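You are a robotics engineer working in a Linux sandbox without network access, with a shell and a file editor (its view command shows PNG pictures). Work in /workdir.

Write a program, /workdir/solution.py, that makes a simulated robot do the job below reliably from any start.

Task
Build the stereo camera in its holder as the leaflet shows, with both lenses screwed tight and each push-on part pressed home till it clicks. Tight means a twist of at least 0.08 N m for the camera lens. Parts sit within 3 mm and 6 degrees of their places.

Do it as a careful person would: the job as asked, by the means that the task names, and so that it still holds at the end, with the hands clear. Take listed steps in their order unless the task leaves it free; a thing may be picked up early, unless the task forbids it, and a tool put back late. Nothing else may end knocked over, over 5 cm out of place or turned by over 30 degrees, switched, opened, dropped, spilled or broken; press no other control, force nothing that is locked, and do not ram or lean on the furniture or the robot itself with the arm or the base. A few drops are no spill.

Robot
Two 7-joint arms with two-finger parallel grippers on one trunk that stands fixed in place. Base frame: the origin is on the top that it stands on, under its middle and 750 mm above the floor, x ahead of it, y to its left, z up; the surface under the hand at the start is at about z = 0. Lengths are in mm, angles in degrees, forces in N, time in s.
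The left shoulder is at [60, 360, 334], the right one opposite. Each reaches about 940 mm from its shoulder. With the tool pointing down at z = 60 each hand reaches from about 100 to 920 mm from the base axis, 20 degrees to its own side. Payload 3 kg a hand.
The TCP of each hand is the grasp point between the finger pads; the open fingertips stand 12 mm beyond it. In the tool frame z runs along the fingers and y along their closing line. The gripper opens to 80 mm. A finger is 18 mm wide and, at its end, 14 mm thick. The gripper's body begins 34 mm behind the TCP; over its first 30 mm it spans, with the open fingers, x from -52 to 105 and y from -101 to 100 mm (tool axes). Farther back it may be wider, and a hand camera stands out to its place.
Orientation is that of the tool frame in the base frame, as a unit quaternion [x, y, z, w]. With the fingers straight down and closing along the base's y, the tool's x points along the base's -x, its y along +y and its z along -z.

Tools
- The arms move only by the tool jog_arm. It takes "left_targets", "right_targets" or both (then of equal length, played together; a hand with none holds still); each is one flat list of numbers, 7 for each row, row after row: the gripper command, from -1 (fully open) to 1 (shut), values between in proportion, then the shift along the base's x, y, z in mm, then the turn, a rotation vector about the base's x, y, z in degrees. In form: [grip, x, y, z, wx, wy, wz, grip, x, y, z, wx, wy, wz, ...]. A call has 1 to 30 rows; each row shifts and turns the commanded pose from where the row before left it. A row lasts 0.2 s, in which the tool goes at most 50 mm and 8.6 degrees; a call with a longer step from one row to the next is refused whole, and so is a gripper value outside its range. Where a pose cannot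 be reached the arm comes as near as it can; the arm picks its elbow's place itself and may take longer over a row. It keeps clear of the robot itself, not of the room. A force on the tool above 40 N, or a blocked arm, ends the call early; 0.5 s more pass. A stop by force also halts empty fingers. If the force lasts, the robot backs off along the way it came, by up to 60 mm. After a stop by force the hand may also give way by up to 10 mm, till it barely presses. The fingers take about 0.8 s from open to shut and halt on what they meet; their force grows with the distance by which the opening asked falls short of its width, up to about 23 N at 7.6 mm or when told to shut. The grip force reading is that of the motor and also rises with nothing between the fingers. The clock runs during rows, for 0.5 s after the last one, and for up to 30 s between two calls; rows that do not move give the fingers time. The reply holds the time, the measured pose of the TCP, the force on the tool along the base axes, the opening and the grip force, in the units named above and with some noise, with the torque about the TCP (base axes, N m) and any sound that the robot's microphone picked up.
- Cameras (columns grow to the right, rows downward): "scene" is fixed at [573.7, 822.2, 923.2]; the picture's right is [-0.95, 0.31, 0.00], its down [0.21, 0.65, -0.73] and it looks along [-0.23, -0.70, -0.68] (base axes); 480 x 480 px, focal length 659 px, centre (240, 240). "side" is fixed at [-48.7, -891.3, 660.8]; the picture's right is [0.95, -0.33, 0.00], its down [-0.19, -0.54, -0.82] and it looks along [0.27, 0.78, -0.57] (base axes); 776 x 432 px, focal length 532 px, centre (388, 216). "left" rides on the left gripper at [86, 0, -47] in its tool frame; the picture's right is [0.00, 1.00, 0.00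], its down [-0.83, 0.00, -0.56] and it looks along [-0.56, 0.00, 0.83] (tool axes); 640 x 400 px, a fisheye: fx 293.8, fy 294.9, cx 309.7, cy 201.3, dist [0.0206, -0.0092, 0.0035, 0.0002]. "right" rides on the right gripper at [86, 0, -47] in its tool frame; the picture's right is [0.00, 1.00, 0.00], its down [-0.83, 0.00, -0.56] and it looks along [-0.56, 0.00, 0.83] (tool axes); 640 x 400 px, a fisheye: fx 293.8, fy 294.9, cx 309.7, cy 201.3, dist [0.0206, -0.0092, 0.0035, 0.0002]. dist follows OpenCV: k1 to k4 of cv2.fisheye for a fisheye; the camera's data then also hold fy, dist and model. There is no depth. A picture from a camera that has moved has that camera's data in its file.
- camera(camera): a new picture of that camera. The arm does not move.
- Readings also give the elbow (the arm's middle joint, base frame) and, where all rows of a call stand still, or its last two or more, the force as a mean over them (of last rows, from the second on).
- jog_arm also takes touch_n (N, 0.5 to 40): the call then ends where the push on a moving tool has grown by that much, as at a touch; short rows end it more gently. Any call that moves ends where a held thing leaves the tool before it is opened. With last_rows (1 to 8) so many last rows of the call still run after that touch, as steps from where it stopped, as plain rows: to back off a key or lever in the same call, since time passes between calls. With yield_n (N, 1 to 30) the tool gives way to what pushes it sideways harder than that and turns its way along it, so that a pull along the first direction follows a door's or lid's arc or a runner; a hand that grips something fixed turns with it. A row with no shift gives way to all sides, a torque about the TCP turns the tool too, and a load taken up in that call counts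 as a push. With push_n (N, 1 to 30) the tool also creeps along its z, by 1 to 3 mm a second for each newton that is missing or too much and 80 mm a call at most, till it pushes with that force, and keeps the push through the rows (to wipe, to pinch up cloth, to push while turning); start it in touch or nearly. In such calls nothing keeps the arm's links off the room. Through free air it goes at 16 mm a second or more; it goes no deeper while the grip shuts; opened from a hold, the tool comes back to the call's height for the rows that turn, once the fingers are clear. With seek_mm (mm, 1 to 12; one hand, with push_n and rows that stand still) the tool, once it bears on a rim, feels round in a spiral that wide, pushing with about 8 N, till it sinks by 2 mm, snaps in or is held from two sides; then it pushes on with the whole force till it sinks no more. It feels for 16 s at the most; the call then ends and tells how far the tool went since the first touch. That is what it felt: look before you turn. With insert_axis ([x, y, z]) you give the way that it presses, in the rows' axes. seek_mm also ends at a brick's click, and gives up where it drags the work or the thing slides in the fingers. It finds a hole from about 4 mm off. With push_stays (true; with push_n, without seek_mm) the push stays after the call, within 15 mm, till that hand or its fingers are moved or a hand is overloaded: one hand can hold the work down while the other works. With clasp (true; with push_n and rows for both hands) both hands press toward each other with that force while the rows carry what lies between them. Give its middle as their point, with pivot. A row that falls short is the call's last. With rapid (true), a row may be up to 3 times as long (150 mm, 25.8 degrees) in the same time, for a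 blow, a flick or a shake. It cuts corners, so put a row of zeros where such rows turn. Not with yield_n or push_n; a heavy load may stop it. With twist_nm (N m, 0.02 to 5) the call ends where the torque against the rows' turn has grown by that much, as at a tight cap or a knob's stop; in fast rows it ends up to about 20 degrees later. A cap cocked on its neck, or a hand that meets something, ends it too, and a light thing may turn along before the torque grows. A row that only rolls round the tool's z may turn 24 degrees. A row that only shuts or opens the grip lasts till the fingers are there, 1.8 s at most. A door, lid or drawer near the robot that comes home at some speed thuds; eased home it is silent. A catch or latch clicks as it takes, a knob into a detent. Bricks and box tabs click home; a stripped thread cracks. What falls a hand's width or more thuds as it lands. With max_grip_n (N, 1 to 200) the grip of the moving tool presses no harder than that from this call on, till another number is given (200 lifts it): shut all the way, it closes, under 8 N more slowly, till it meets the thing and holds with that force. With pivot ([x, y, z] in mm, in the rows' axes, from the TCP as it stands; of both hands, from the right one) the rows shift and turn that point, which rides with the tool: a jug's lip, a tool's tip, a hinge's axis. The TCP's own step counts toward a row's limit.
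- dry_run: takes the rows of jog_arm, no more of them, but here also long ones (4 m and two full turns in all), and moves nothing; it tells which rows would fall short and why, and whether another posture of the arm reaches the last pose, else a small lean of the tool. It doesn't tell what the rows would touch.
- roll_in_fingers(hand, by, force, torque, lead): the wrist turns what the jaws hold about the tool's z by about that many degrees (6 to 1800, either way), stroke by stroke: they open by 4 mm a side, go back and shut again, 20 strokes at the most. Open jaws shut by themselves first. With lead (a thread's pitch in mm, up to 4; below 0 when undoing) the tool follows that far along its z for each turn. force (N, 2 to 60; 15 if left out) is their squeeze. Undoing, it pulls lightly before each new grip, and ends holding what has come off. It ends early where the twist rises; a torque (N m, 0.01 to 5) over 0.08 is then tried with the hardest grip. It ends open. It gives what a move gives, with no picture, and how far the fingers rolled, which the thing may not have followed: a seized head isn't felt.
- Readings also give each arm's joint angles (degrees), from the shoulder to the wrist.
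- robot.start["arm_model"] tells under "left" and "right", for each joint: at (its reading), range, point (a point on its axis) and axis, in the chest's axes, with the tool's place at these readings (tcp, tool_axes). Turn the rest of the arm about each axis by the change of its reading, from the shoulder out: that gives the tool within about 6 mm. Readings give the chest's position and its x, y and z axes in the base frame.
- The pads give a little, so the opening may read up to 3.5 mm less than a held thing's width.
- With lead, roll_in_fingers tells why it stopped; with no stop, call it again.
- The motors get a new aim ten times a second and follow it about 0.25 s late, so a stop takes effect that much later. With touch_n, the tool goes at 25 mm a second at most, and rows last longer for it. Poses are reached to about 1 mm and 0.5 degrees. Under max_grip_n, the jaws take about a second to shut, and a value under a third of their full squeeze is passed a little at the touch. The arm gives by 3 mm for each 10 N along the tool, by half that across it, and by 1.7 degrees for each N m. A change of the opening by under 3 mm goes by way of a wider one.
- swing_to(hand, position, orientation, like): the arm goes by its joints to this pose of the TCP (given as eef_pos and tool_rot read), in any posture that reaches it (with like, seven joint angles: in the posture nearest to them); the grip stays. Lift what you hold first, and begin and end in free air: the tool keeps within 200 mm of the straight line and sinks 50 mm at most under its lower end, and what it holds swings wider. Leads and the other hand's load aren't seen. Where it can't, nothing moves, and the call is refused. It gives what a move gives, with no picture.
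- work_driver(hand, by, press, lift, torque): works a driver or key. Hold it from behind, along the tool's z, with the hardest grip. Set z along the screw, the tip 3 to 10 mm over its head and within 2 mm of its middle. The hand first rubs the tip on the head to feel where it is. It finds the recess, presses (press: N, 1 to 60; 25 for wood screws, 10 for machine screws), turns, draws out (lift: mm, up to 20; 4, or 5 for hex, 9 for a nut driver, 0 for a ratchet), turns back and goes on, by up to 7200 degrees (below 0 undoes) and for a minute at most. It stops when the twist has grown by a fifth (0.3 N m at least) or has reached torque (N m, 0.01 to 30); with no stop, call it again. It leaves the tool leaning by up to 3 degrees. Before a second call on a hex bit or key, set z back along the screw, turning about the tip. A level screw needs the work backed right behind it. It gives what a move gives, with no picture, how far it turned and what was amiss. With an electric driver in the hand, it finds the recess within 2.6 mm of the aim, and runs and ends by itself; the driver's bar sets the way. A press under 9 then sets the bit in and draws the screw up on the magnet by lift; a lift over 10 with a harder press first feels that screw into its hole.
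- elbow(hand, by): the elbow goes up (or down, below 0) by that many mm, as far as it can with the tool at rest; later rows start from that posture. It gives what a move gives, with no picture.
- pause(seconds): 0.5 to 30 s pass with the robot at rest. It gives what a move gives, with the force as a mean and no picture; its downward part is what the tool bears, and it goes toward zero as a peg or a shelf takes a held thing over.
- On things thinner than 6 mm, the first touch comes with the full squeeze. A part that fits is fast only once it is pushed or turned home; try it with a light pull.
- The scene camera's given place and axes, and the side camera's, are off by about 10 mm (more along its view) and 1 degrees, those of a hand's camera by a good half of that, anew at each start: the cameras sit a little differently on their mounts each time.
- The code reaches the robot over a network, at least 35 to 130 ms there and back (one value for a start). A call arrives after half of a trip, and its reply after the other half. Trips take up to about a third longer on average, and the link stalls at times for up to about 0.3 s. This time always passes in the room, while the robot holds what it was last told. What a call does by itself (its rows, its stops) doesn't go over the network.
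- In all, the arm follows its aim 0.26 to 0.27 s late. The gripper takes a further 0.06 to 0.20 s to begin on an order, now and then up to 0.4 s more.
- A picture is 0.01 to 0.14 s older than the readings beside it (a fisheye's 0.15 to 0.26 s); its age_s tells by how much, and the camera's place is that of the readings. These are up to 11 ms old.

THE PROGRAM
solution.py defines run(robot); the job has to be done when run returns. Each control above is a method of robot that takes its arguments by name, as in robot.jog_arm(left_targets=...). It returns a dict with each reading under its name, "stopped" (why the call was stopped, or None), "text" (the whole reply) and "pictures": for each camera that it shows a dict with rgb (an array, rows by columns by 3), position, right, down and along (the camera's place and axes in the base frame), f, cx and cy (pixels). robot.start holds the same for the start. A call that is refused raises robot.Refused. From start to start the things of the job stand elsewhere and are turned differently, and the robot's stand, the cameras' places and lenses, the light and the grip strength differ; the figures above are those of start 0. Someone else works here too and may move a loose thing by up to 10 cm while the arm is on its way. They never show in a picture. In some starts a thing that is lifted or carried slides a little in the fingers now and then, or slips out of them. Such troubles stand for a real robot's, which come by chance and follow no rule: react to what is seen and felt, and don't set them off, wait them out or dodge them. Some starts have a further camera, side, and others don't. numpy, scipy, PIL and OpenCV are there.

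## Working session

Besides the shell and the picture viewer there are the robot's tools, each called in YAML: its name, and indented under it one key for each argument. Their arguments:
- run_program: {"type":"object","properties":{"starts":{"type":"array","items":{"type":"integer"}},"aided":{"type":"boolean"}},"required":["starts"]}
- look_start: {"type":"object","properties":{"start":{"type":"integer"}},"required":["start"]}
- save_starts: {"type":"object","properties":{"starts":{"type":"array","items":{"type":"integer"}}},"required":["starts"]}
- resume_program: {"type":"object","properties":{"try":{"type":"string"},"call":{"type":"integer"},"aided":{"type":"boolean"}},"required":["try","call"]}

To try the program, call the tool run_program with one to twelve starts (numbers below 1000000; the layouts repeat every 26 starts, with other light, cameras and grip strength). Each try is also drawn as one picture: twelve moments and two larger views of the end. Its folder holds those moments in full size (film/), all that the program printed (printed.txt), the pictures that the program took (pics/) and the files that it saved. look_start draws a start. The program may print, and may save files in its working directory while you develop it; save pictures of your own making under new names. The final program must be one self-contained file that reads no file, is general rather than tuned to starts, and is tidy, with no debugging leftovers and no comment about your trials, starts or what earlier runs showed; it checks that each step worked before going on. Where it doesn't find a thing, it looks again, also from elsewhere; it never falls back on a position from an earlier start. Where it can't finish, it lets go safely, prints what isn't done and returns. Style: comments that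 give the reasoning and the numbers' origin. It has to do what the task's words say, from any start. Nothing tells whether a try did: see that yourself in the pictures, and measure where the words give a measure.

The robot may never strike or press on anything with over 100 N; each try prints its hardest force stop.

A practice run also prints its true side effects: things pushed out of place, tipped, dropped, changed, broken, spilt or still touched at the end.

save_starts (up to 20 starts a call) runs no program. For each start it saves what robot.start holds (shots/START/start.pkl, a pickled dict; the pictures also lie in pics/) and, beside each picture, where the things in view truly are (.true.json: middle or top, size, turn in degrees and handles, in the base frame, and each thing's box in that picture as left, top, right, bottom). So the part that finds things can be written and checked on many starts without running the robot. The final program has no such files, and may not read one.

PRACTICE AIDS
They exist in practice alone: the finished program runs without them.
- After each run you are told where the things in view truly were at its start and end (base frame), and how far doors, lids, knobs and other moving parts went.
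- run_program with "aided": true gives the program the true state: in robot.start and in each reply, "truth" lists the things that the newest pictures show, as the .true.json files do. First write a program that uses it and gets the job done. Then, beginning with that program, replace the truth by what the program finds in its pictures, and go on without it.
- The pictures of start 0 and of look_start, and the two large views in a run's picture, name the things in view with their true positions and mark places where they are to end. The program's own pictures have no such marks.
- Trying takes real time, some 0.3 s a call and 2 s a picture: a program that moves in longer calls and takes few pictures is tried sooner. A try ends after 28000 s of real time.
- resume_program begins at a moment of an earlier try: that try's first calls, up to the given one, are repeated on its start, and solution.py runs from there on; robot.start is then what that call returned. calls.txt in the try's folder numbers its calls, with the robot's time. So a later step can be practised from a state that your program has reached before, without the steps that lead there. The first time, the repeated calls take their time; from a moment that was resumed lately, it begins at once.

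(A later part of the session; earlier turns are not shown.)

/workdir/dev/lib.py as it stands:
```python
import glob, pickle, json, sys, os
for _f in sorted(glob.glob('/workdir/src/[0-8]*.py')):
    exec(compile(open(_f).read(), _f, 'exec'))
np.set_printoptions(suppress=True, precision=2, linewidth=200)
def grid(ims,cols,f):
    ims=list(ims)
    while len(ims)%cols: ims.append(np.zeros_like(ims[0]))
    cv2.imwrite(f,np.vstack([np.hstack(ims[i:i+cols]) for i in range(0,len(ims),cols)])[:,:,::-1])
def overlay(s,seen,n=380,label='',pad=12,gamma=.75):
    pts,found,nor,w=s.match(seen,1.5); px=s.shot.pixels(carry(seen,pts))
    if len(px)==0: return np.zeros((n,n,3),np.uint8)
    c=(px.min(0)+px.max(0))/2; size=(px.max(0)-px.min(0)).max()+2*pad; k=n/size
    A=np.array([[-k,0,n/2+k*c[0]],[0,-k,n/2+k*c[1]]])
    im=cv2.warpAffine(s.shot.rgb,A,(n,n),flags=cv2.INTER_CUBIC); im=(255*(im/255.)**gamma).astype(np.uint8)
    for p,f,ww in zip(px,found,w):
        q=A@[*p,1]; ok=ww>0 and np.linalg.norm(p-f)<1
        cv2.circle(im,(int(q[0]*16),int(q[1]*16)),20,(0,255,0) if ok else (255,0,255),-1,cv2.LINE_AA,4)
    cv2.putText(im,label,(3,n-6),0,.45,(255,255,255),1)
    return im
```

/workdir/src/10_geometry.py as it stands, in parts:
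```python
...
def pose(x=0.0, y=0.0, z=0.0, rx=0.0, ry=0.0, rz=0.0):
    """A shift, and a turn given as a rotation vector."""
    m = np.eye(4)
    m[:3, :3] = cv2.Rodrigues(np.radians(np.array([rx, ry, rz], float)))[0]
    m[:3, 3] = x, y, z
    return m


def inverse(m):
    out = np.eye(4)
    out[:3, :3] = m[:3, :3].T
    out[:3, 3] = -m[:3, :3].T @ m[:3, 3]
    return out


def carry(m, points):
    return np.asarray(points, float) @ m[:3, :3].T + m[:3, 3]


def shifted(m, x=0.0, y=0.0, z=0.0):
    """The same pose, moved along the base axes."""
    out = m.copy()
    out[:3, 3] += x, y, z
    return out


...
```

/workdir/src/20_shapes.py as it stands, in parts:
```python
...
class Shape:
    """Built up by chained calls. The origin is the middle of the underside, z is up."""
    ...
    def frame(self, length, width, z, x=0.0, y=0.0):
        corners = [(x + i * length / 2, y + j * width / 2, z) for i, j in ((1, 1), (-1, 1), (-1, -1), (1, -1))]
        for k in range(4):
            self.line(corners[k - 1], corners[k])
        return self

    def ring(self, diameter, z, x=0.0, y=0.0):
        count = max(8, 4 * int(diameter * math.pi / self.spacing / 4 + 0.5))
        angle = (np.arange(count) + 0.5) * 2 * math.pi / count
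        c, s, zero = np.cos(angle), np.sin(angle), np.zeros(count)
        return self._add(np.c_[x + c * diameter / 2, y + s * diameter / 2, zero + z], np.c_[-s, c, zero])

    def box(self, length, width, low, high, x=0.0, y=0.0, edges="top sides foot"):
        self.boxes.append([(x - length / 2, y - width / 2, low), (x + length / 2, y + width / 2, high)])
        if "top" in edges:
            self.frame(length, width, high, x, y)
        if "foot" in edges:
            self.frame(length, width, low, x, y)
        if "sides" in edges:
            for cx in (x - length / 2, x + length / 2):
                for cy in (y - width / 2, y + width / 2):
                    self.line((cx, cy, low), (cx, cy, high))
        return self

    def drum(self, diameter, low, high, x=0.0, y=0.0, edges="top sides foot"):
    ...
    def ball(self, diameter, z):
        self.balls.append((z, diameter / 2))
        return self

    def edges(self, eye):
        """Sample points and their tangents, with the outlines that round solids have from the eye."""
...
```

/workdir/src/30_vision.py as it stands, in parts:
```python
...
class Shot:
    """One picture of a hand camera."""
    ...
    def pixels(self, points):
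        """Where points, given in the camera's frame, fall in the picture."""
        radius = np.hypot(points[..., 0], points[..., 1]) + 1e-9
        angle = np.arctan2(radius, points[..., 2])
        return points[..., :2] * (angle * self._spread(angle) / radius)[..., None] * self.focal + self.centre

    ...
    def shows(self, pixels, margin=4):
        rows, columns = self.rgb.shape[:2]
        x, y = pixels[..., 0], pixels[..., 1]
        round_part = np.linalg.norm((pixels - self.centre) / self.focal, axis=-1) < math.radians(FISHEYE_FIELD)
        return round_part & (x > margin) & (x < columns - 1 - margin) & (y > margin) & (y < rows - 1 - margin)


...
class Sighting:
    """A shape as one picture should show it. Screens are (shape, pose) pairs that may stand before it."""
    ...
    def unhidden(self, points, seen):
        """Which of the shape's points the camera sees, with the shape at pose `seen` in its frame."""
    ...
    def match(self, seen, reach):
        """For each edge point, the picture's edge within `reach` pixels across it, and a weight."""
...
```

View /workdir/v/a.png

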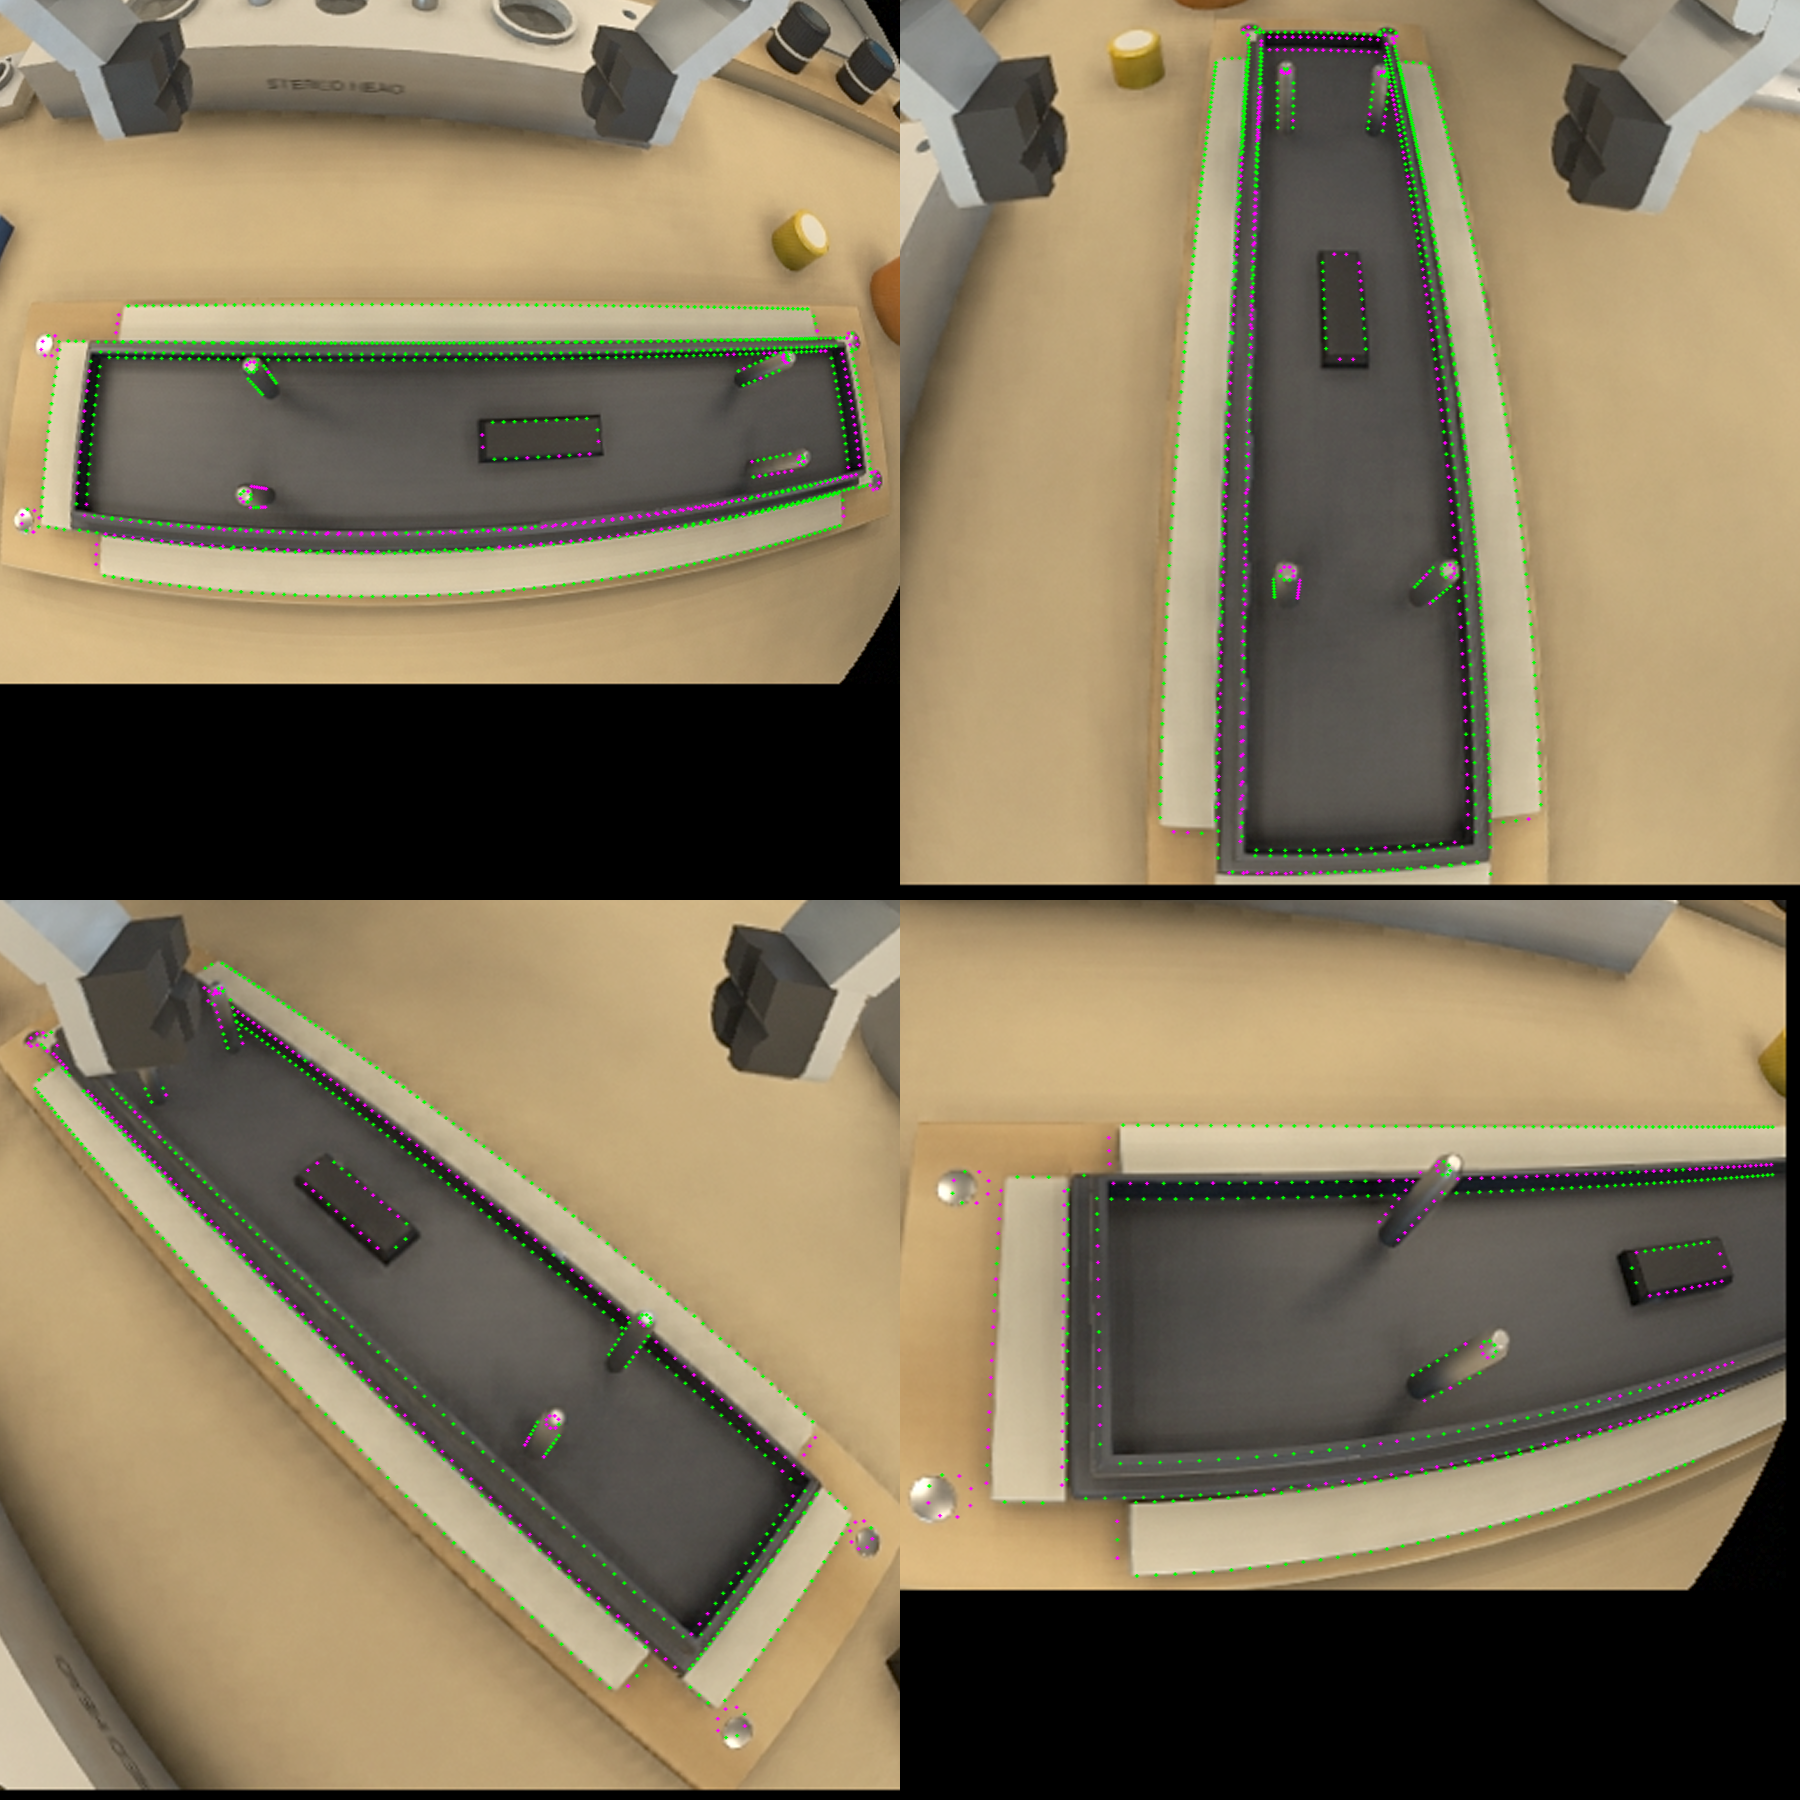

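```bash
cd /workdir; cat > dev/dims.py <<'E'
def joint(obs, par, free, seen_of, builders, reaches, verbose=True):
    """obs: list of (shot, kind, inst); par: dict name->value; free: dict name->sigma"""
    names=list(free); p0=dict(par)
    for reach in reaches:
        shapes={k:b(par) for k,b in builders.items()}
        ms=[]
        for shot,kind,inst in obs:
            seen=seen_of(par,shot,kind,inst); shot.mount=mount_of(par,shot)
            s=Sighting(shot,shapes[kind]); eye=inverse(seen)[:3,3]
            pts,_=shapes[kind].edges(eye); fr=s.unhidden(pts,seen)
            p,f,n,w=s.match(seen,reach); ms.append((eye,fr,f,n,w))
        def res(par):
            shapes={k:b(par) for k,b in builders.items()}
            o=[]
            for (shot,kind,inst),(eye,fr,f,n,w) in zip(obs,ms):
                pts=shapes[kind].edges(eye)[0][fr]
                o.append(((shot.pixels(carry(seen_of(par,shot,kind,inst),pts))-f)*n).sum(1))
            return np.concatenate(o)
        r=res(par); W=np.concatenate([m[4] for m in ms])
        J=np.array([(res({**par,k:par[k]+1e-4})-r)/1e-4 for k in names]).T
        P=np.diag([1/free[k]**2 for k in names]); u=np.array([par[k]-p0[k] for k in names]); c=np.zeros(len(names))
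        for _ in range(6):
            w=W/(1+((r+J@c)/(.3*reach))**2); N=J.T@(J*w[:,None])+P; c=-np.linalg.solve(N,J.T@(w*r)+P@u)
        for k,d in zip(names,c): par[k]+=d
        rr=r+J@c
        print(reach,len(r),np.mean((W>0)&(abs(rr)<1)),np.median(abs(rr[W>0])))
    e=np.sqrt(np.diag(np.linalg.inv(N)))
    if verbose: print('  '.join('%s=%.2f(%.2f)'%(k,par[k],s) for k,s in zip(names,e)))
    return par
def mount_of(par,shot): return CAMERA_IN_TOOL@pose(*[par[f'm{shot.hand}{i}'] for i in range(6)])
E
cat > /tmp/a.py <<'E'
exec(open('dev/lib.py').read()); exec(open('dev/dims.py').read())
log=pickle.load(open('runs/006_start0/log.pkl','rb')); m=pickle.load(open('dev/mount0.pkl','rb'))
M={h:CAMERA_IN_TOOL@pose(*m[h]) for h in m}
S=[Shot(p,80,M[p['hand']]) for p in log]
for s,p in zip(S,log): s.hand=p['hand']
d=dict(fl=250,fw=12,fy=35.7,fz=15,ex=141.3,ew=12,ey=59.4,bl=270,bw=58,bz=16.5,lz=23,il=258,iw=47,fz0=16.5,cl=34,cw=10,cz=22,px=75,py=15,pd=5,pz=45,sx=155,sy=29,sz=11,sd=7.5,cl2=36,cw2=12,
 Cl=270,Cw=58,Cz=36,Ccd=33,Cci=28,Ccz=40,Ch=22,Cp=36,Cpz=43,Cpd=9,Cmx=123,Cmy=17,Cmd=6.5,
 Sz=11,Sh=6,Sy=15,Sg=16,Si=12,Sl=38,Sw=40,Mz=13,Mc=22,Mi=17,Mcz=17,Pz=11,Pd=8,Ppz=20,Px=21,Py=10,Pcl=6,Pcw=8,Pl=54,Pw=40,Kd=32,Ki=19,Kz=14)
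def holder(d):
    s=Shape(3.0)
    for k in (1,-1):
        s.box(d['fl'],d['fw'],10,d['fz'],y=k*d['fy'],edges='top')
        s.box(d['ew'],d['ey'],10,d['fz'],x=k*d['ex'],edges='top')
        s.box(263,2,16,d['lz'],y=k*(d['iw']/2+1),edges='')
        s.box(2,51,16,d['lz'],x=k*(d['il']/2+1),edges='')
        for j in (1,-1):
            s.drum(d['pd'],17,42,k*d['px'],j*d['py'],edges='sides'); s.ring(2.8,d['pz'],k*d['px'],j*d['py']); s.ring(d['sd'],d['sz'],k*d['sx'],j*d['sy'])
    s.box(d['bl'],d['bw'],10,d['bz'],edges='top'); s.frame(d['il'],d['iw'],d['lz']); s.frame(d['il']-.01,d['iw']-.01,d['fz0']+.01)
    s.box(d['cl'],d['cw'],17,d['cz'],edges='top'); s.frame(d['cl2'],d['cw2'],d['fz0'])
    return s
def cover(d):
    s=Shape(3.).box(d['Cl'],d['Cw'],0,d['Cz']).ring(d['Ch'],d['Cz'])
    for k in (1,-1):
        s.drum(d['Ccd'],d['Cz'],d['Ccz'],k*75,edges='top foot').ring(d['Cci'],d['Ccz'],k*75).drum(d['Cpd'],d['Cz'],d['Cpz']-1.5,k*d['Cp'],edges='foot sides').ring(6,d['Cpz'],k*d['Cp'])
        for j in (1,-1): s.ring(d['Cmd'],d['Cz'],k*d['Cmx'],j*d['Cmy'])
    return s
def sensor(d): return Shape().box(d['Sl'],d['Sw'],0,d['Sz']).ring(d['Sh'],d['Sz'],0,d['Sy']).ring(d['Sh'],d['Sz'],0,-d['Sy']).frame(d['Sg'],d['Sg'],d['Sz']).frame(d['Si'],d['Si'],d['Sz'])
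def mount(d): return Shape().box(38,40,0,d['Mz']).ring(d['Sh'],d['Mz'],0,d['Sy']).ring(d['Sh'],d['Mz'],0,-d['Sy']).drum(d['Mc'],d['Mz'],d['Mcz'],edges='top foot').ring(d['Mi'],d['Mcz'])
def proc(d):
    s=Shape().box(d['Pl'],d['Pw'],0,d['Pz']).drum(d['Pd'],d['Pz'],18.5,edges='foot sides').ring(5,d['Ppz'])
    for k in (1,-1):
        for j in (1,-1): s.frame(d['Pcl'],d['Pcw'],d['Pz'],k*d['Px'],j*d['Py'])
    return s
def sink(d): return Shape().drum(d['Kd'],0,d['Kz']).ring(d['Ki'],d['Kz'])
B=dict(H=holder,C=cover,S=sensor,M=mount,P=proc,K=sink)
inst={'H':('H',249.5,-109.5,-90),'C':('C',411,-52,-95),'S1':('S',318,108,-102),'S2':('S',342,186,-89),'M1':('M',416,123,-89),'M2':('M',434,181,-98),'P':('P',226,110,-108),'K':('K',93,113,0)}
par=dict(d); free={k:1.5 for k in d}
for k in ('Cl','Cw','Sl','Sw','Pl','Pw','Sz','Kd','Kz','Cpz','Ppz','Mcz'): free[k]=.2
for h in m:
    for i in range(6): par[f'm{h}{i}']=m[h][i]; free[f'm{h}{i}']=3 if i<3 else .5
for i in range(3): par[f'b{i}']=[1.3,1.3,.4][i]; free[f'b{i}']=1.
par['z0']=0; free['z0']=1
for k,(kind,x,y,a) in inst.items():
    par.update({k+'.x':x,k+'.y':y,k+'.a':a}); free.update({k+'.x':2,k+'.y':2,k+'.a':2})
def seen_of(par,shot,kind,k):
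    t=shot.tool if shot.hand=='left' else shifted(shot.tool,-par['b0'],-par['b1'],-par['b2'])
    return inverse(t@mount_of(par,shot))@pose(par[k+'.x'],par[k+'.y'],par['z0'],rz=par[k+'.a'])
obs=[]
for s in S:
    for k,(kind,x,y,a) in inst.items():
        q=carry(inverse(s.camera),[x,y,15])
        if np.linalg.norm(q)<(260 if kind in 'HC' else 230) and s.shows(s.pixels(q),15): obs.append((s,kind,k))
print(len(obs))
class Fixed(Shape): pass
par=joint(obs,par,free,seen_of,B,(5,4,3,2.5,2,1.5,1.5))
pickle.dump(par,open('dev/par0.pkl','wb'))
ims=[]
for k in inst:
    o=sorted([o for o in obs if o[2]==k],key=lambda o:np.linalg.norm(seen_of(par,*o)[:3,3]))[:2]
    for s,kind,_ in o: ims.append(overlay(Sighting(s,B[kind](par)),seen_of(par,s,kind,k),480))
grid(ims,4,'v/a.png')
E
time python3 /tmp/a.py
```

```text
59
5 25977 0.769026446471879 0.34294904213239186
4 25681 0.8836883298936957 0.24487523285968005
3 25635 0.9233469865418373 0.2172363973420301
2.5 25753 0.9254455791558265 0.21265981226177633
2 25757 0.9275148503319486 0.2089455974508892
1.5 25726 0.9287491253984296 0.2003530488236806
1.5 25794 0.9283942002015972 0.19838054191648058
fl=250.70(0.15)  fw=11.66(0.02)  fy=35.52(0.02)  fz=16.60(0.06)  ex=141.51(0.06)  ew=11.60(0.07)  ey=58.68(0.14)  bl=271.34(0.13)  bw=59.29(0.04)  bz=16.91(0.08)  lz=26.67(0.08)  il=258.16(0.12)  iw=46.03(0.03)  fz0=19.75(0.08)  cl=34.01(0.23)  cw=10.17(0.09)  cz=25.90(0.16)  px=75.04(0.05)  py=14.52(0.03)  pd=4.99(0.06)  pz=46.31(0.10)  sx=157.22(0.14)  sy=29.50(0.08)  sz=12.51(0.16)  sd=7.28(0.12)  cl2=35.93(0.20)  cw2=11.85(0.09)  Cl=269.94(0.10)  Cw=58.09(0.05)  Cz=35.78(0.05)  Ccd=29.12(0.07)  Cci=29.15(0.07)  Ccz=39.70(0.05)  Ch=20.44(0.13)  Cp=32.00(0.07)  Cpz=43.17(0.10)  Cpd=9.99(0.13)  Cmx=121.01(0.09)  Cmy=17.02(0.10)  Cmd=6.35(0.13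)  Sz=10.68(0.06)  Sh=5.88(0.10)  Sy=14.51(0.07)  Sg=16.27(0.09)  Si=11.64(0.11)  Sl=37.80(0.06)  Sw=39.94(0.06)  Mz=11.45(0.16)  Mc=17.10(0.12)  Mi=17.11(0.13)  Mcz=16.71(0.14)  Pz=11.37(0.06)  Pd=7.88(0.13)  Ppz=19.68(0.13)  Px=22.43(0.06)  Py=12.02(0.07)  Pcl=8.84(0.13)  Pcw=8.05(0.14)  Pl=53.74(0.06)  Pw=39.68(0.05)  Kd=31.92(0.08)  Ki=18.97(0.12)  Kz=13.80(0.10)  mleft0=5.31(0.03)  mleft1=-3.23(0.06)  mleft2=4.74(0.08)  mleft3=-0.12(0.01)  mleft4=0.21(0.01)  mleft5=0.03(0.01)  mright0=-0.95(0.06)  mright1=-0.99(0.40)  mright2=3.39(0.86)  mright3=-0.21(0.02)  mright4=-0.10(0.02)  mright5=0.19(0.01)  b0=1.22(0.03)  b1=1.24(0.04)  b2=-0.08(0.94)  z0=-0.63(0.09)  H.x=249.56(0.02)  H.y=-109.71(0.04)  H.a=-89.96(0.01)  C.x=410.12(0.03)  C.y=-51.97(0.03)  C.a=-94.63(0.02)  S1.x=317.85(0.03)  S1.y=108.32(0.03)  S1.a=-101.84(0.12)  S2.x=341.52(0.06)  S2.y=186.45(0.06)  S2.a=-88.86(0.22)  M1.x=415.25(0.05)  M1.y=123.65(0.05)  M1.a=-89.20(0.22)  M2.x=433.76(0.08)  M2.y=180.90(0.12)  M2.a=-97.85(0.38)  P.x=225.21(0.03)  P.y=110.63(0.03)  P.a=-107.48(0.08)  K.x=92.63(0.07)  K.y=113.47(0.05)  K.a=-0.00(2.00)
real	0m32.432s
user	0m33.880s
sys	0m0.492s
```

View /workdir/v/a.png

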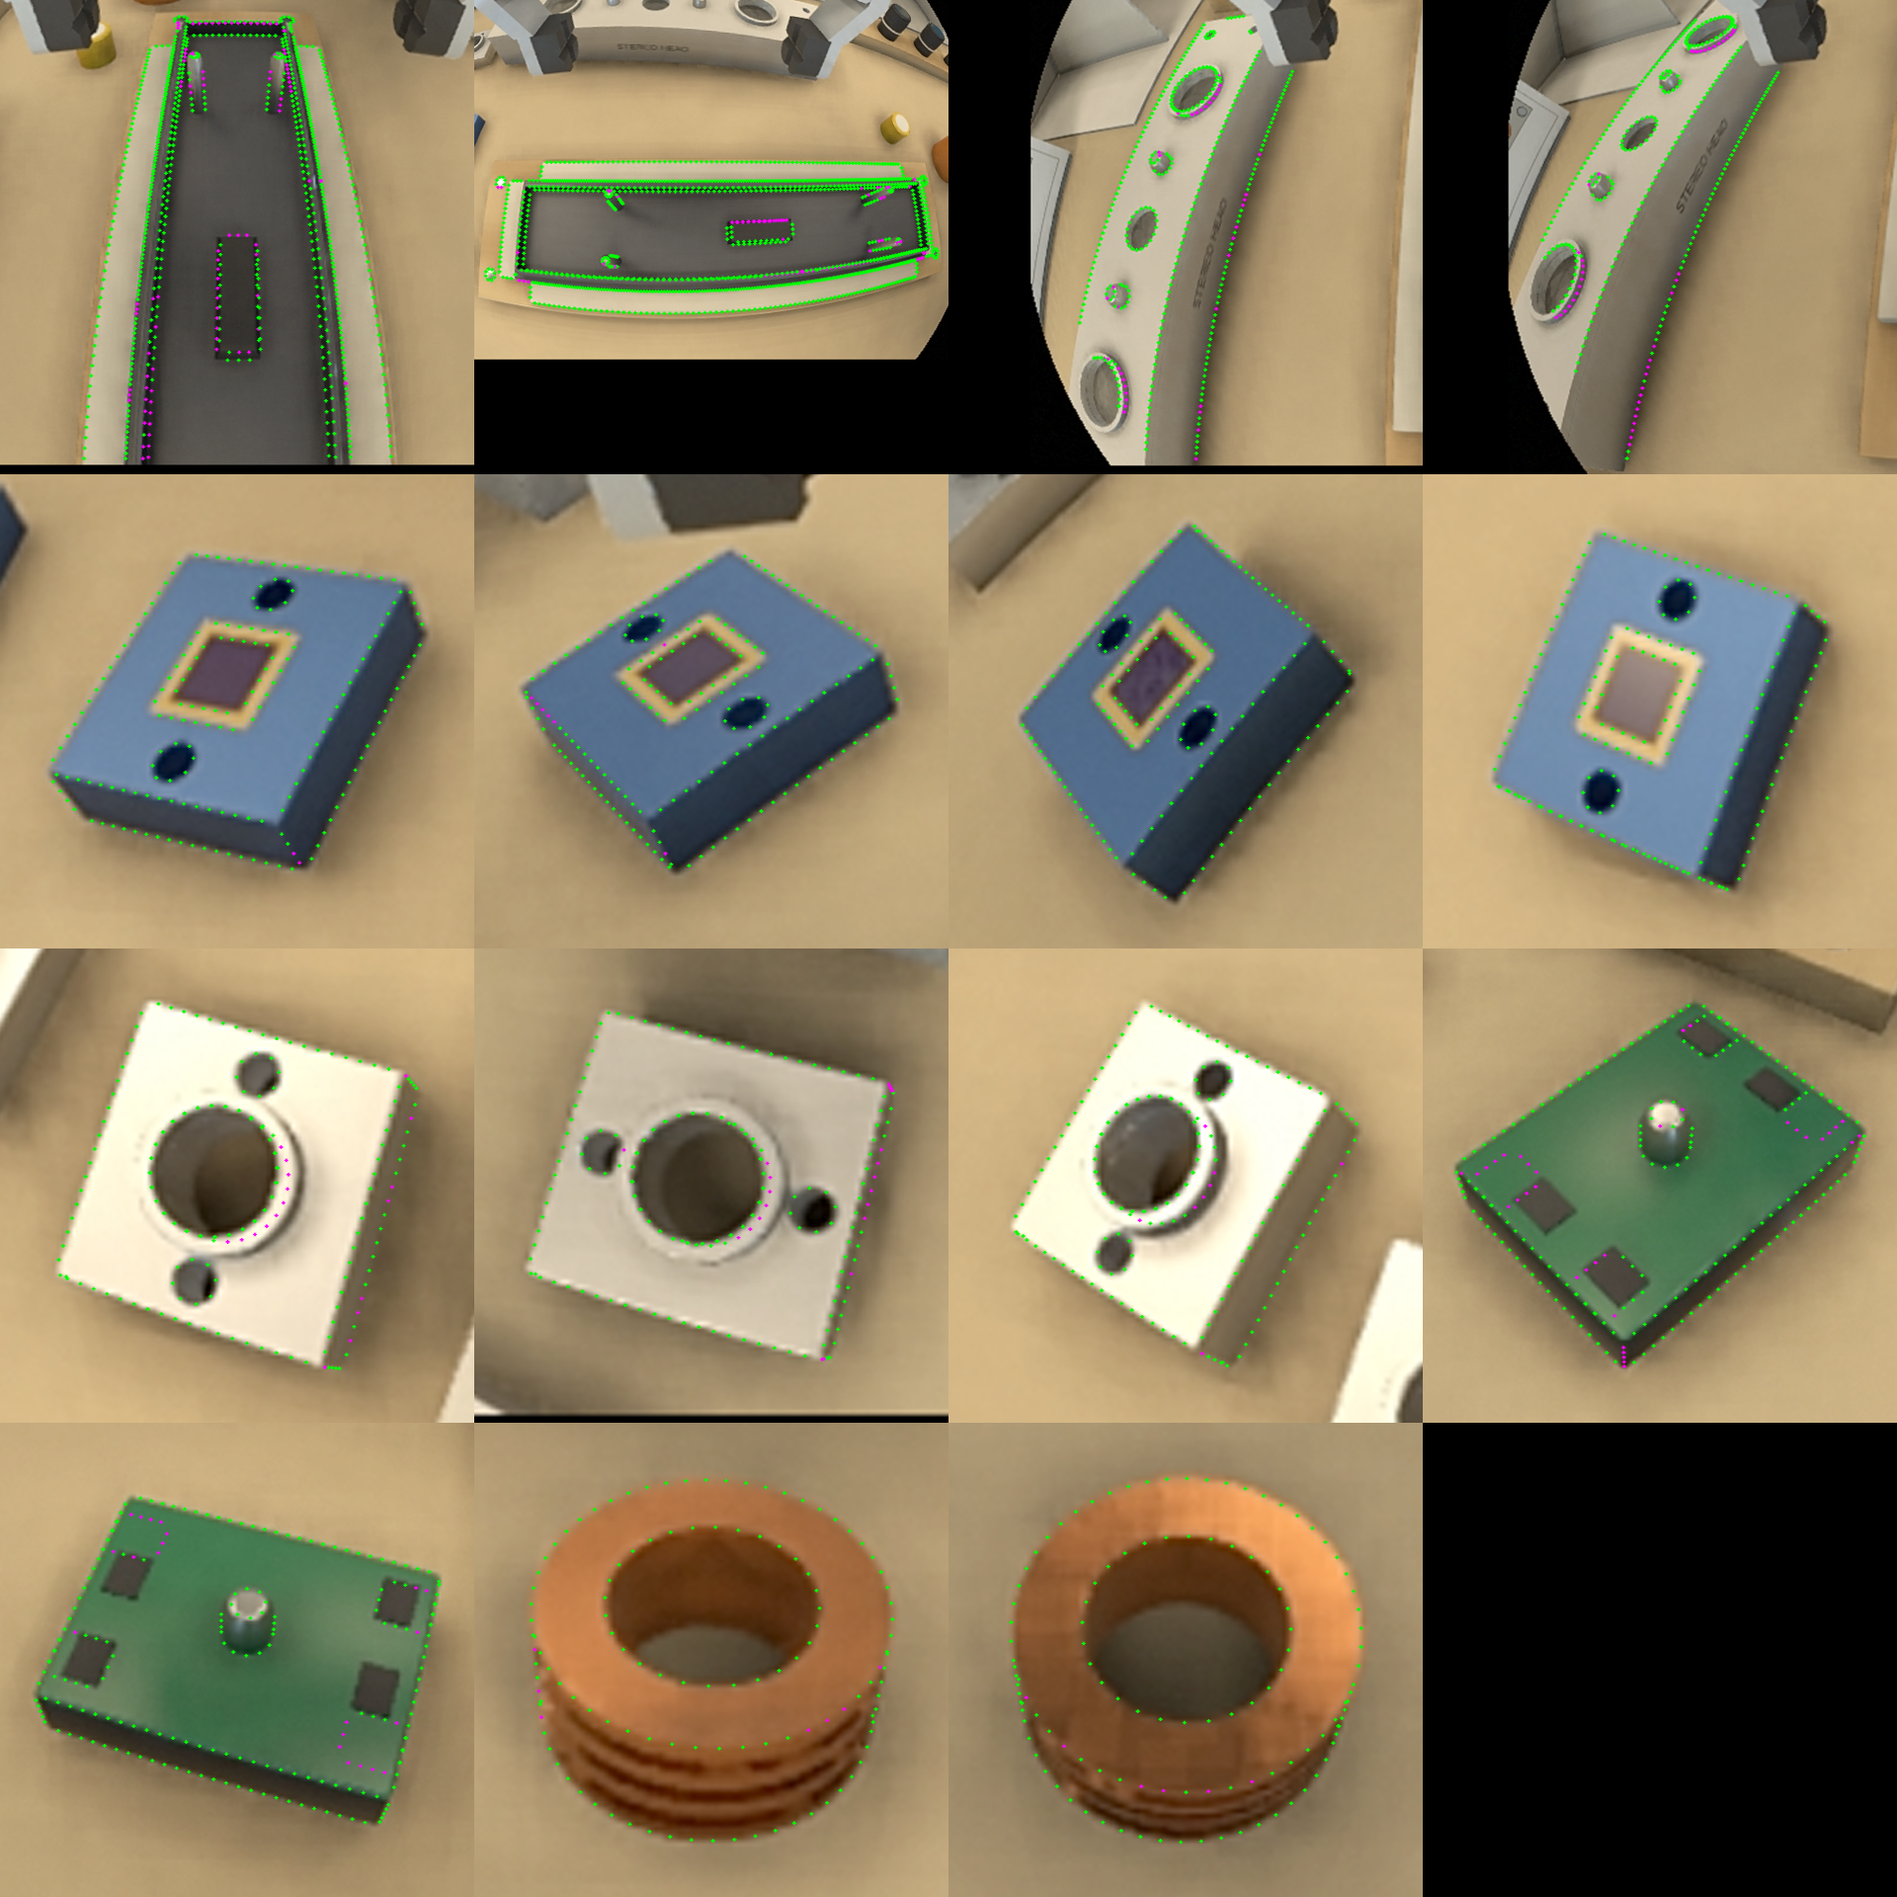

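```bash
cd /workdir; cat > /tmp/b.py <<'E'
src=open('/tmp/a.py').read()
exec(src[:src.index("B=dict(")])
par=pickle.load(open('dev/par0.pkl','rb'))
par.update(Ccd=34,Mc=21.5,Px=21.5,Pcl=6,Pcw=8,Py=12,Py2=-6,bl=270,bw=58,bz=19.8)
new=dict(Ld=26,Lt=49,Ltd=24,Lb=24,Lr0=23.5,Lr1=25.5,Lrd=25,Lf=14,Lg=20,Td=14,Tb=16,Tz=35,Tf=14,Ts=27,Wd=22,Wt=16.5,Wg=16,Wz=18,Od=42,Oi=35,Oz=30,Jd=18,Jt=33,Jg=12,Jz=34,Rl=268,Rw=40,Rz=14)
par.update(new)
def holder(d):
    s=Shape(3.0)
    for k in (1,-1):
        s.box(d['fl'],d['fw'],12,d['fz'],y=k*d['fy'],edges='top')
        s.box(d['ew'],d['ey'],12,d['fz'],x=k*d['ex'],edges='top')
        s.box(263,3,16,d['lz'],y=k*(d['iw']/2+1.5),edges='')
        s.box(3,52,16,d['lz'],x=k*(d['il']/2+1.5),edges='')
        for j in (1,-1):
            s.drum(d['pd'],20,44.5,k*d['px'],j*d['py'],edges='sides'); s.ring(d['sd'],d['sz'],k*d['sx'],j*d['sy'])
    s.box(d['bl'],d['bw'],12,d['bz'],edges='top'); s.frame(d['il'],d['iw'],d['lz']); s.frame(d['il']-.01,d['iw']-.01,d['bz']+.01)
    s.box(d['cl'],d['cw'],17,d['cz'],edges='top'); s.frame(d['cl2'],d['cw2'],d['bz'])
    return s
def proc(d):
    s=Shape().box(d['Pl'],d['Pw'],0,d['Pz']).drum(d['Pd'],d['Pz'],18.5,edges='foot sides').ring(5,d['Ppz'])
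    for k in (1,-1):
        for j in (d['Py'],d['Py2']): s.frame(d['Pcl'],d['Pcw'],d['Pz'],k*d['Px'],k*j)
    return s
def lens(d): return Shape(1.5).drum(d['Ld'],d['Lr1']+1,d['Lt'],edges='top sides').drum(d['Lb'],d['Lf'],d['Lr0'],edges='foot sides').drum(d['Lrd'],d['Lr0'],d['Lr1'],edges='top foot')
def marker(d): return Shape(1.5).drum(d['Td'],d['Tf'],d['Ts'],edges='foot sides').ball(d['Tb'],d['Tz'])
def lamp(d): return Shape(1.5).drum(d['Wd'],0,d['Wt']).ring(d['Wg'],d['Wz'])
def hood(d): return Shape().drum(d['Od'],0,d['Oz']).ring(d['Oi'],d['Oz'])
def proj(d): return Shape(1.5).drum(d['Jd'],0,d['Jt']).ring(d['Jg'],d['Jz'])
def rack(d): return Shape(4).box(d['Rl'],d['Rw'],0,d['Rz'])
B=dict(H=holder,C=cover,S=sensor,M=mount,P=proc,K=sink,L=lens,T=marker,W=lamp,O=hood,J=proj,R=rack)
inst={'H':('H',249.5,-109.5,-90),'C':('C',411,-52,-95),'S1':('S',318,108,-102),'S2':('S',342,186,-89),'M1':('M',416,123,-89),'M2':('M',434,181,-98),'P':('P',226,110,-108),'K':('K',93,113,0)}
more={'L1':('L',444,-297,0),'L2':('L',437,-357,0),'T1':('T',430,-411,0),'T2':('T',426,-447,0),'T3':('T',422,-483,0),'T4':('T',418,-519,0),'W':('W',327,-252,0),'O':('O',300,-329,0),'J':('J',142,258,0),'R':('R',431.5,-402,-97)}
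for k,(kind,x,y,a) in more.items(): par.update({k+'.x':x-.5,k+'.y':y+.3,k+'.a':a})
inst.update(more)
free={k:(1.5 if not k.startswith('m') else 3 if k[-1] in '012' else .5) for k in par}
for k in ('Cl','Cw','Sl','Sw','Pl','Pw','Sz','Kd','Kz','Cpz','Ppz','Mcz','Oz','Od'): free[k]=.2
free['Rl']=free['R.y']=8; free['Rw']=4
def seen_of(par,shot,kind,k):
    t=shot.tool if shot.hand=='left' else shifted(shot.tool,-par['b0'],-par['b1'],-par['b2'])
    return inverse(t@mount_of(par,shot))@pose(par[k+'.x'],par[k+'.y'],par['z0'],rz=par[k+'.a'])
obs=[]
for s in S:
    for k,(kind,x,y,a) in inst.items():
        q=carry(inverse(s.camera),[x,y,15])
        if np.linalg.norm(q)<(260 if kind in 'HCJ' else 230) and s.shows(s.pixels(q),15): obs.append((s,kind,k))
print(len(obs))
par=joint(obs,par,free,seen_of,B,(4,3,2.5,2,1.5,1.5))
pickle.dump(par,open('dev/par1.pkl','wb'))
ims=[]
for k in ['L1','L2','T1','T3','W','O','J','R','P','M1']:
    o=sorted([o for o in obs if o[2]==k],key=lambda o:np.linalg.norm(seen_of(par,*o)[:3,3]))[:2]
    for s,kind,_ in o: ims.append(overlay(Sighting(s,B[kind](par)),seen_of(par,s,kind,k),380))
grid(ims,5,'v/a.png')
E
time python3 /tmp/b.py
```

```text
103
4 29724 0.881779033777419 0.3121915018229344
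3 29646 0.8942859070363625 0.3017341926498317
2.5 29492 0.8969890139698902 0.2862577338477723
2 29503 0.8969596312239433 0.273553306825711
1.5 29513 0.897096194897164 0.25460518391402487
1.5 29717 0.8960864151832284 0.25725578304800967
fl=250.85(0.16)  fw=11.76(0.03)  fy=35.49(0.02)  fz=16.60(0.06)  ex=141.58(0.06)  ew=11.63(0.07)  ey=58.69(0.14)  bl=269.91(0.14)  bw=58.23(0.04)  bz=19.33(0.07)  lz=26.75(0.07)  il=258.52(0.12)  iw=46.17(0.03)  fz0=19.75(1.50)  cl=34.82(0.28)  cw=10.10(0.08)  cz=26.60(0.17)  px=75.02(0.06)  py=14.53(0.04)  pd=4.98(0.06)  pz=46.31(1.50)  sx=157.30(0.14)  sy=29.51(0.08)  sz=12.49(0.17)  sd=7.22(0.12)  cl2=35.72(0.22)  cw2=11.54(0.10)  Cl=269.87(0.10)  Cw=58.07(0.05)  Cz=35.80(0.05)  Ccd=33.97(0.07)  Cci=29.15(0.07)  Ccz=39.57(0.05)  Ch=20.43(0.13)  Cp=31.95(0.07)  Cpz=43.25(0.10)  Cpd=9.99(0.13)  Cmx=120.96(0.09)  Cmy=17.01(0.10)  Cmd=6.35(0.13)  Sz=10.63(0.06)  Sh=5.88(0.10)  Sy=14.51(0.07)  Sg=16.28(0.09)  Si=11.64(0.11)  Sl=37.80(0.06)  Sw=39.94(0.06)  Mz=11.33(0.16)  Mc=21.47(0.14)  Mi=17.13(0.13)  Mcz=16.54(0.14)  Pz=11.40(0.06)  Pd=7.89(0.13)  Ppz=19.48(0.13)  Px=21.02(0.06)  Py=12.02(0.10)  Pcl=6.12(0.11)  Pcw=8.17(0.14)  Pl=53.72(0.06)  Pw=39.65(0.05)  Kd=31.92(0.08)  Ki=18.98(0.12)  Kz=13.76(0.10)  mleft0=5.26(0.03)  mleft1=-2.95(0.06)  mleft2=4.28(0.08)  mleft3=-0.13(0.01)  mleft4=0.21(0.01)  mleft5=0.01(0.01)  mright0=-1.07(0.05)  mright1=-0.45(0.10)  mright2=3.03(0.14)  mright3=-0.14(0.02)  mright4=-0.05(0.01)  mright5=0.17(0.01)  b0=1.26(0.03)  b1=1.35(0.04)  b2=-0.28(0.18)  z0=-0.09(0.10)  H.x=249.58(0.02)  H.y=-109.83(0.04)  H.a=-89.95(0.01)  C.x=410.12(0.03)  C.y=-51.96(0.03)  C.a=-94.61(0.02)  S1.x=317.85(0.03)  S1.y=108.31(0.03)  S1.a=-101.83(0.12)  S2.x=341.50(0.06)  S2.y=186.46(0.06)  S2.a=-88.86(0.22)  M1.x=415.25(0.05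)  M1.y=123.66(0.05)  M1.a=-89.19(0.21)  M2.x=433.76(0.09)  M2.y=180.93(0.12)  M2.a=-97.81(0.37)  P.x=225.19(0.03)  P.y=110.61(0.03)  P.a=-107.46(0.08)  K.x=92.59(0.07)  K.y=113.49(0.05)  K.a=-0.00(1.50)  Py2=-4.00(0.10)  Ld=25.86(0.06)  Lt=49.30(0.08)  Ltd=24.00(1.50)  Lb=25.61(0.10)  Lr0=27.58(0.13)  Lr1=27.59(0.13)  Lrd=25.52(0.13)  Lf=16.40(0.13)  Lg=20.00(1.50)  Td=13.63(0.08)  Tb=15.74(0.06)  Tz=34.59(0.10)  Tf=15.90(0.15)  Ts=27.00(1.50)  Wd=21.78(0.10)  Wt=17.12(0.17)  Wg=15.99(0.14)  Wz=18.12(0.16)  Od=41.69(0.06)  Oi=35.44(0.08)  Oz=29.82(0.10)  Jd=17.52(0.13)  Jt=32.72(0.32)  Jg=11.60(0.24)  Jz=34.24(0.34)  Rl=267.81(1.26)  Rw=39.80(0.08)  Rz=15.95(0.10)  L1.x=443.31(0.07)  L1.y=-297.21(0.06)  L1.a=0.00(1.50)  L2.x=436.29(0.06)  L2.y=-356.63(0.06)  L2.a=-0.00(1.50)  T1.x=430.02(0.07)  T1.y=-411.32(0.07)  T1.a=0.00(1.50)  T2.x=425.87(0.08)  T2.y=-447.05(0.08)  T2.a=0.00(1.50)  T3.x=421.80(0.09)  T3.y=-482.87(0.09)  T3.a=-0.00(1.50)  T4.x=417.92(0.10)  T4.y=-518.82(0.10)  T4.a=0.00(1.50)  W.x=326.42(0.05)  W.y=-251.50(0.09)  W.a=0.00(1.50)  O.x=300.16(0.04)  O.y=-329.10(0.06)  O.a=-0.00(1.50)  J.x=141.49(0.22)  J.y=258.39(0.12)  J.a=-0.00(1.50)  R.x=431.02(0.09)  R.y=-402.36(0.62)  R.a=-96.71(0.03)
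real	1m6.309s
user	1m7.652s
sys	0m1.204s
```

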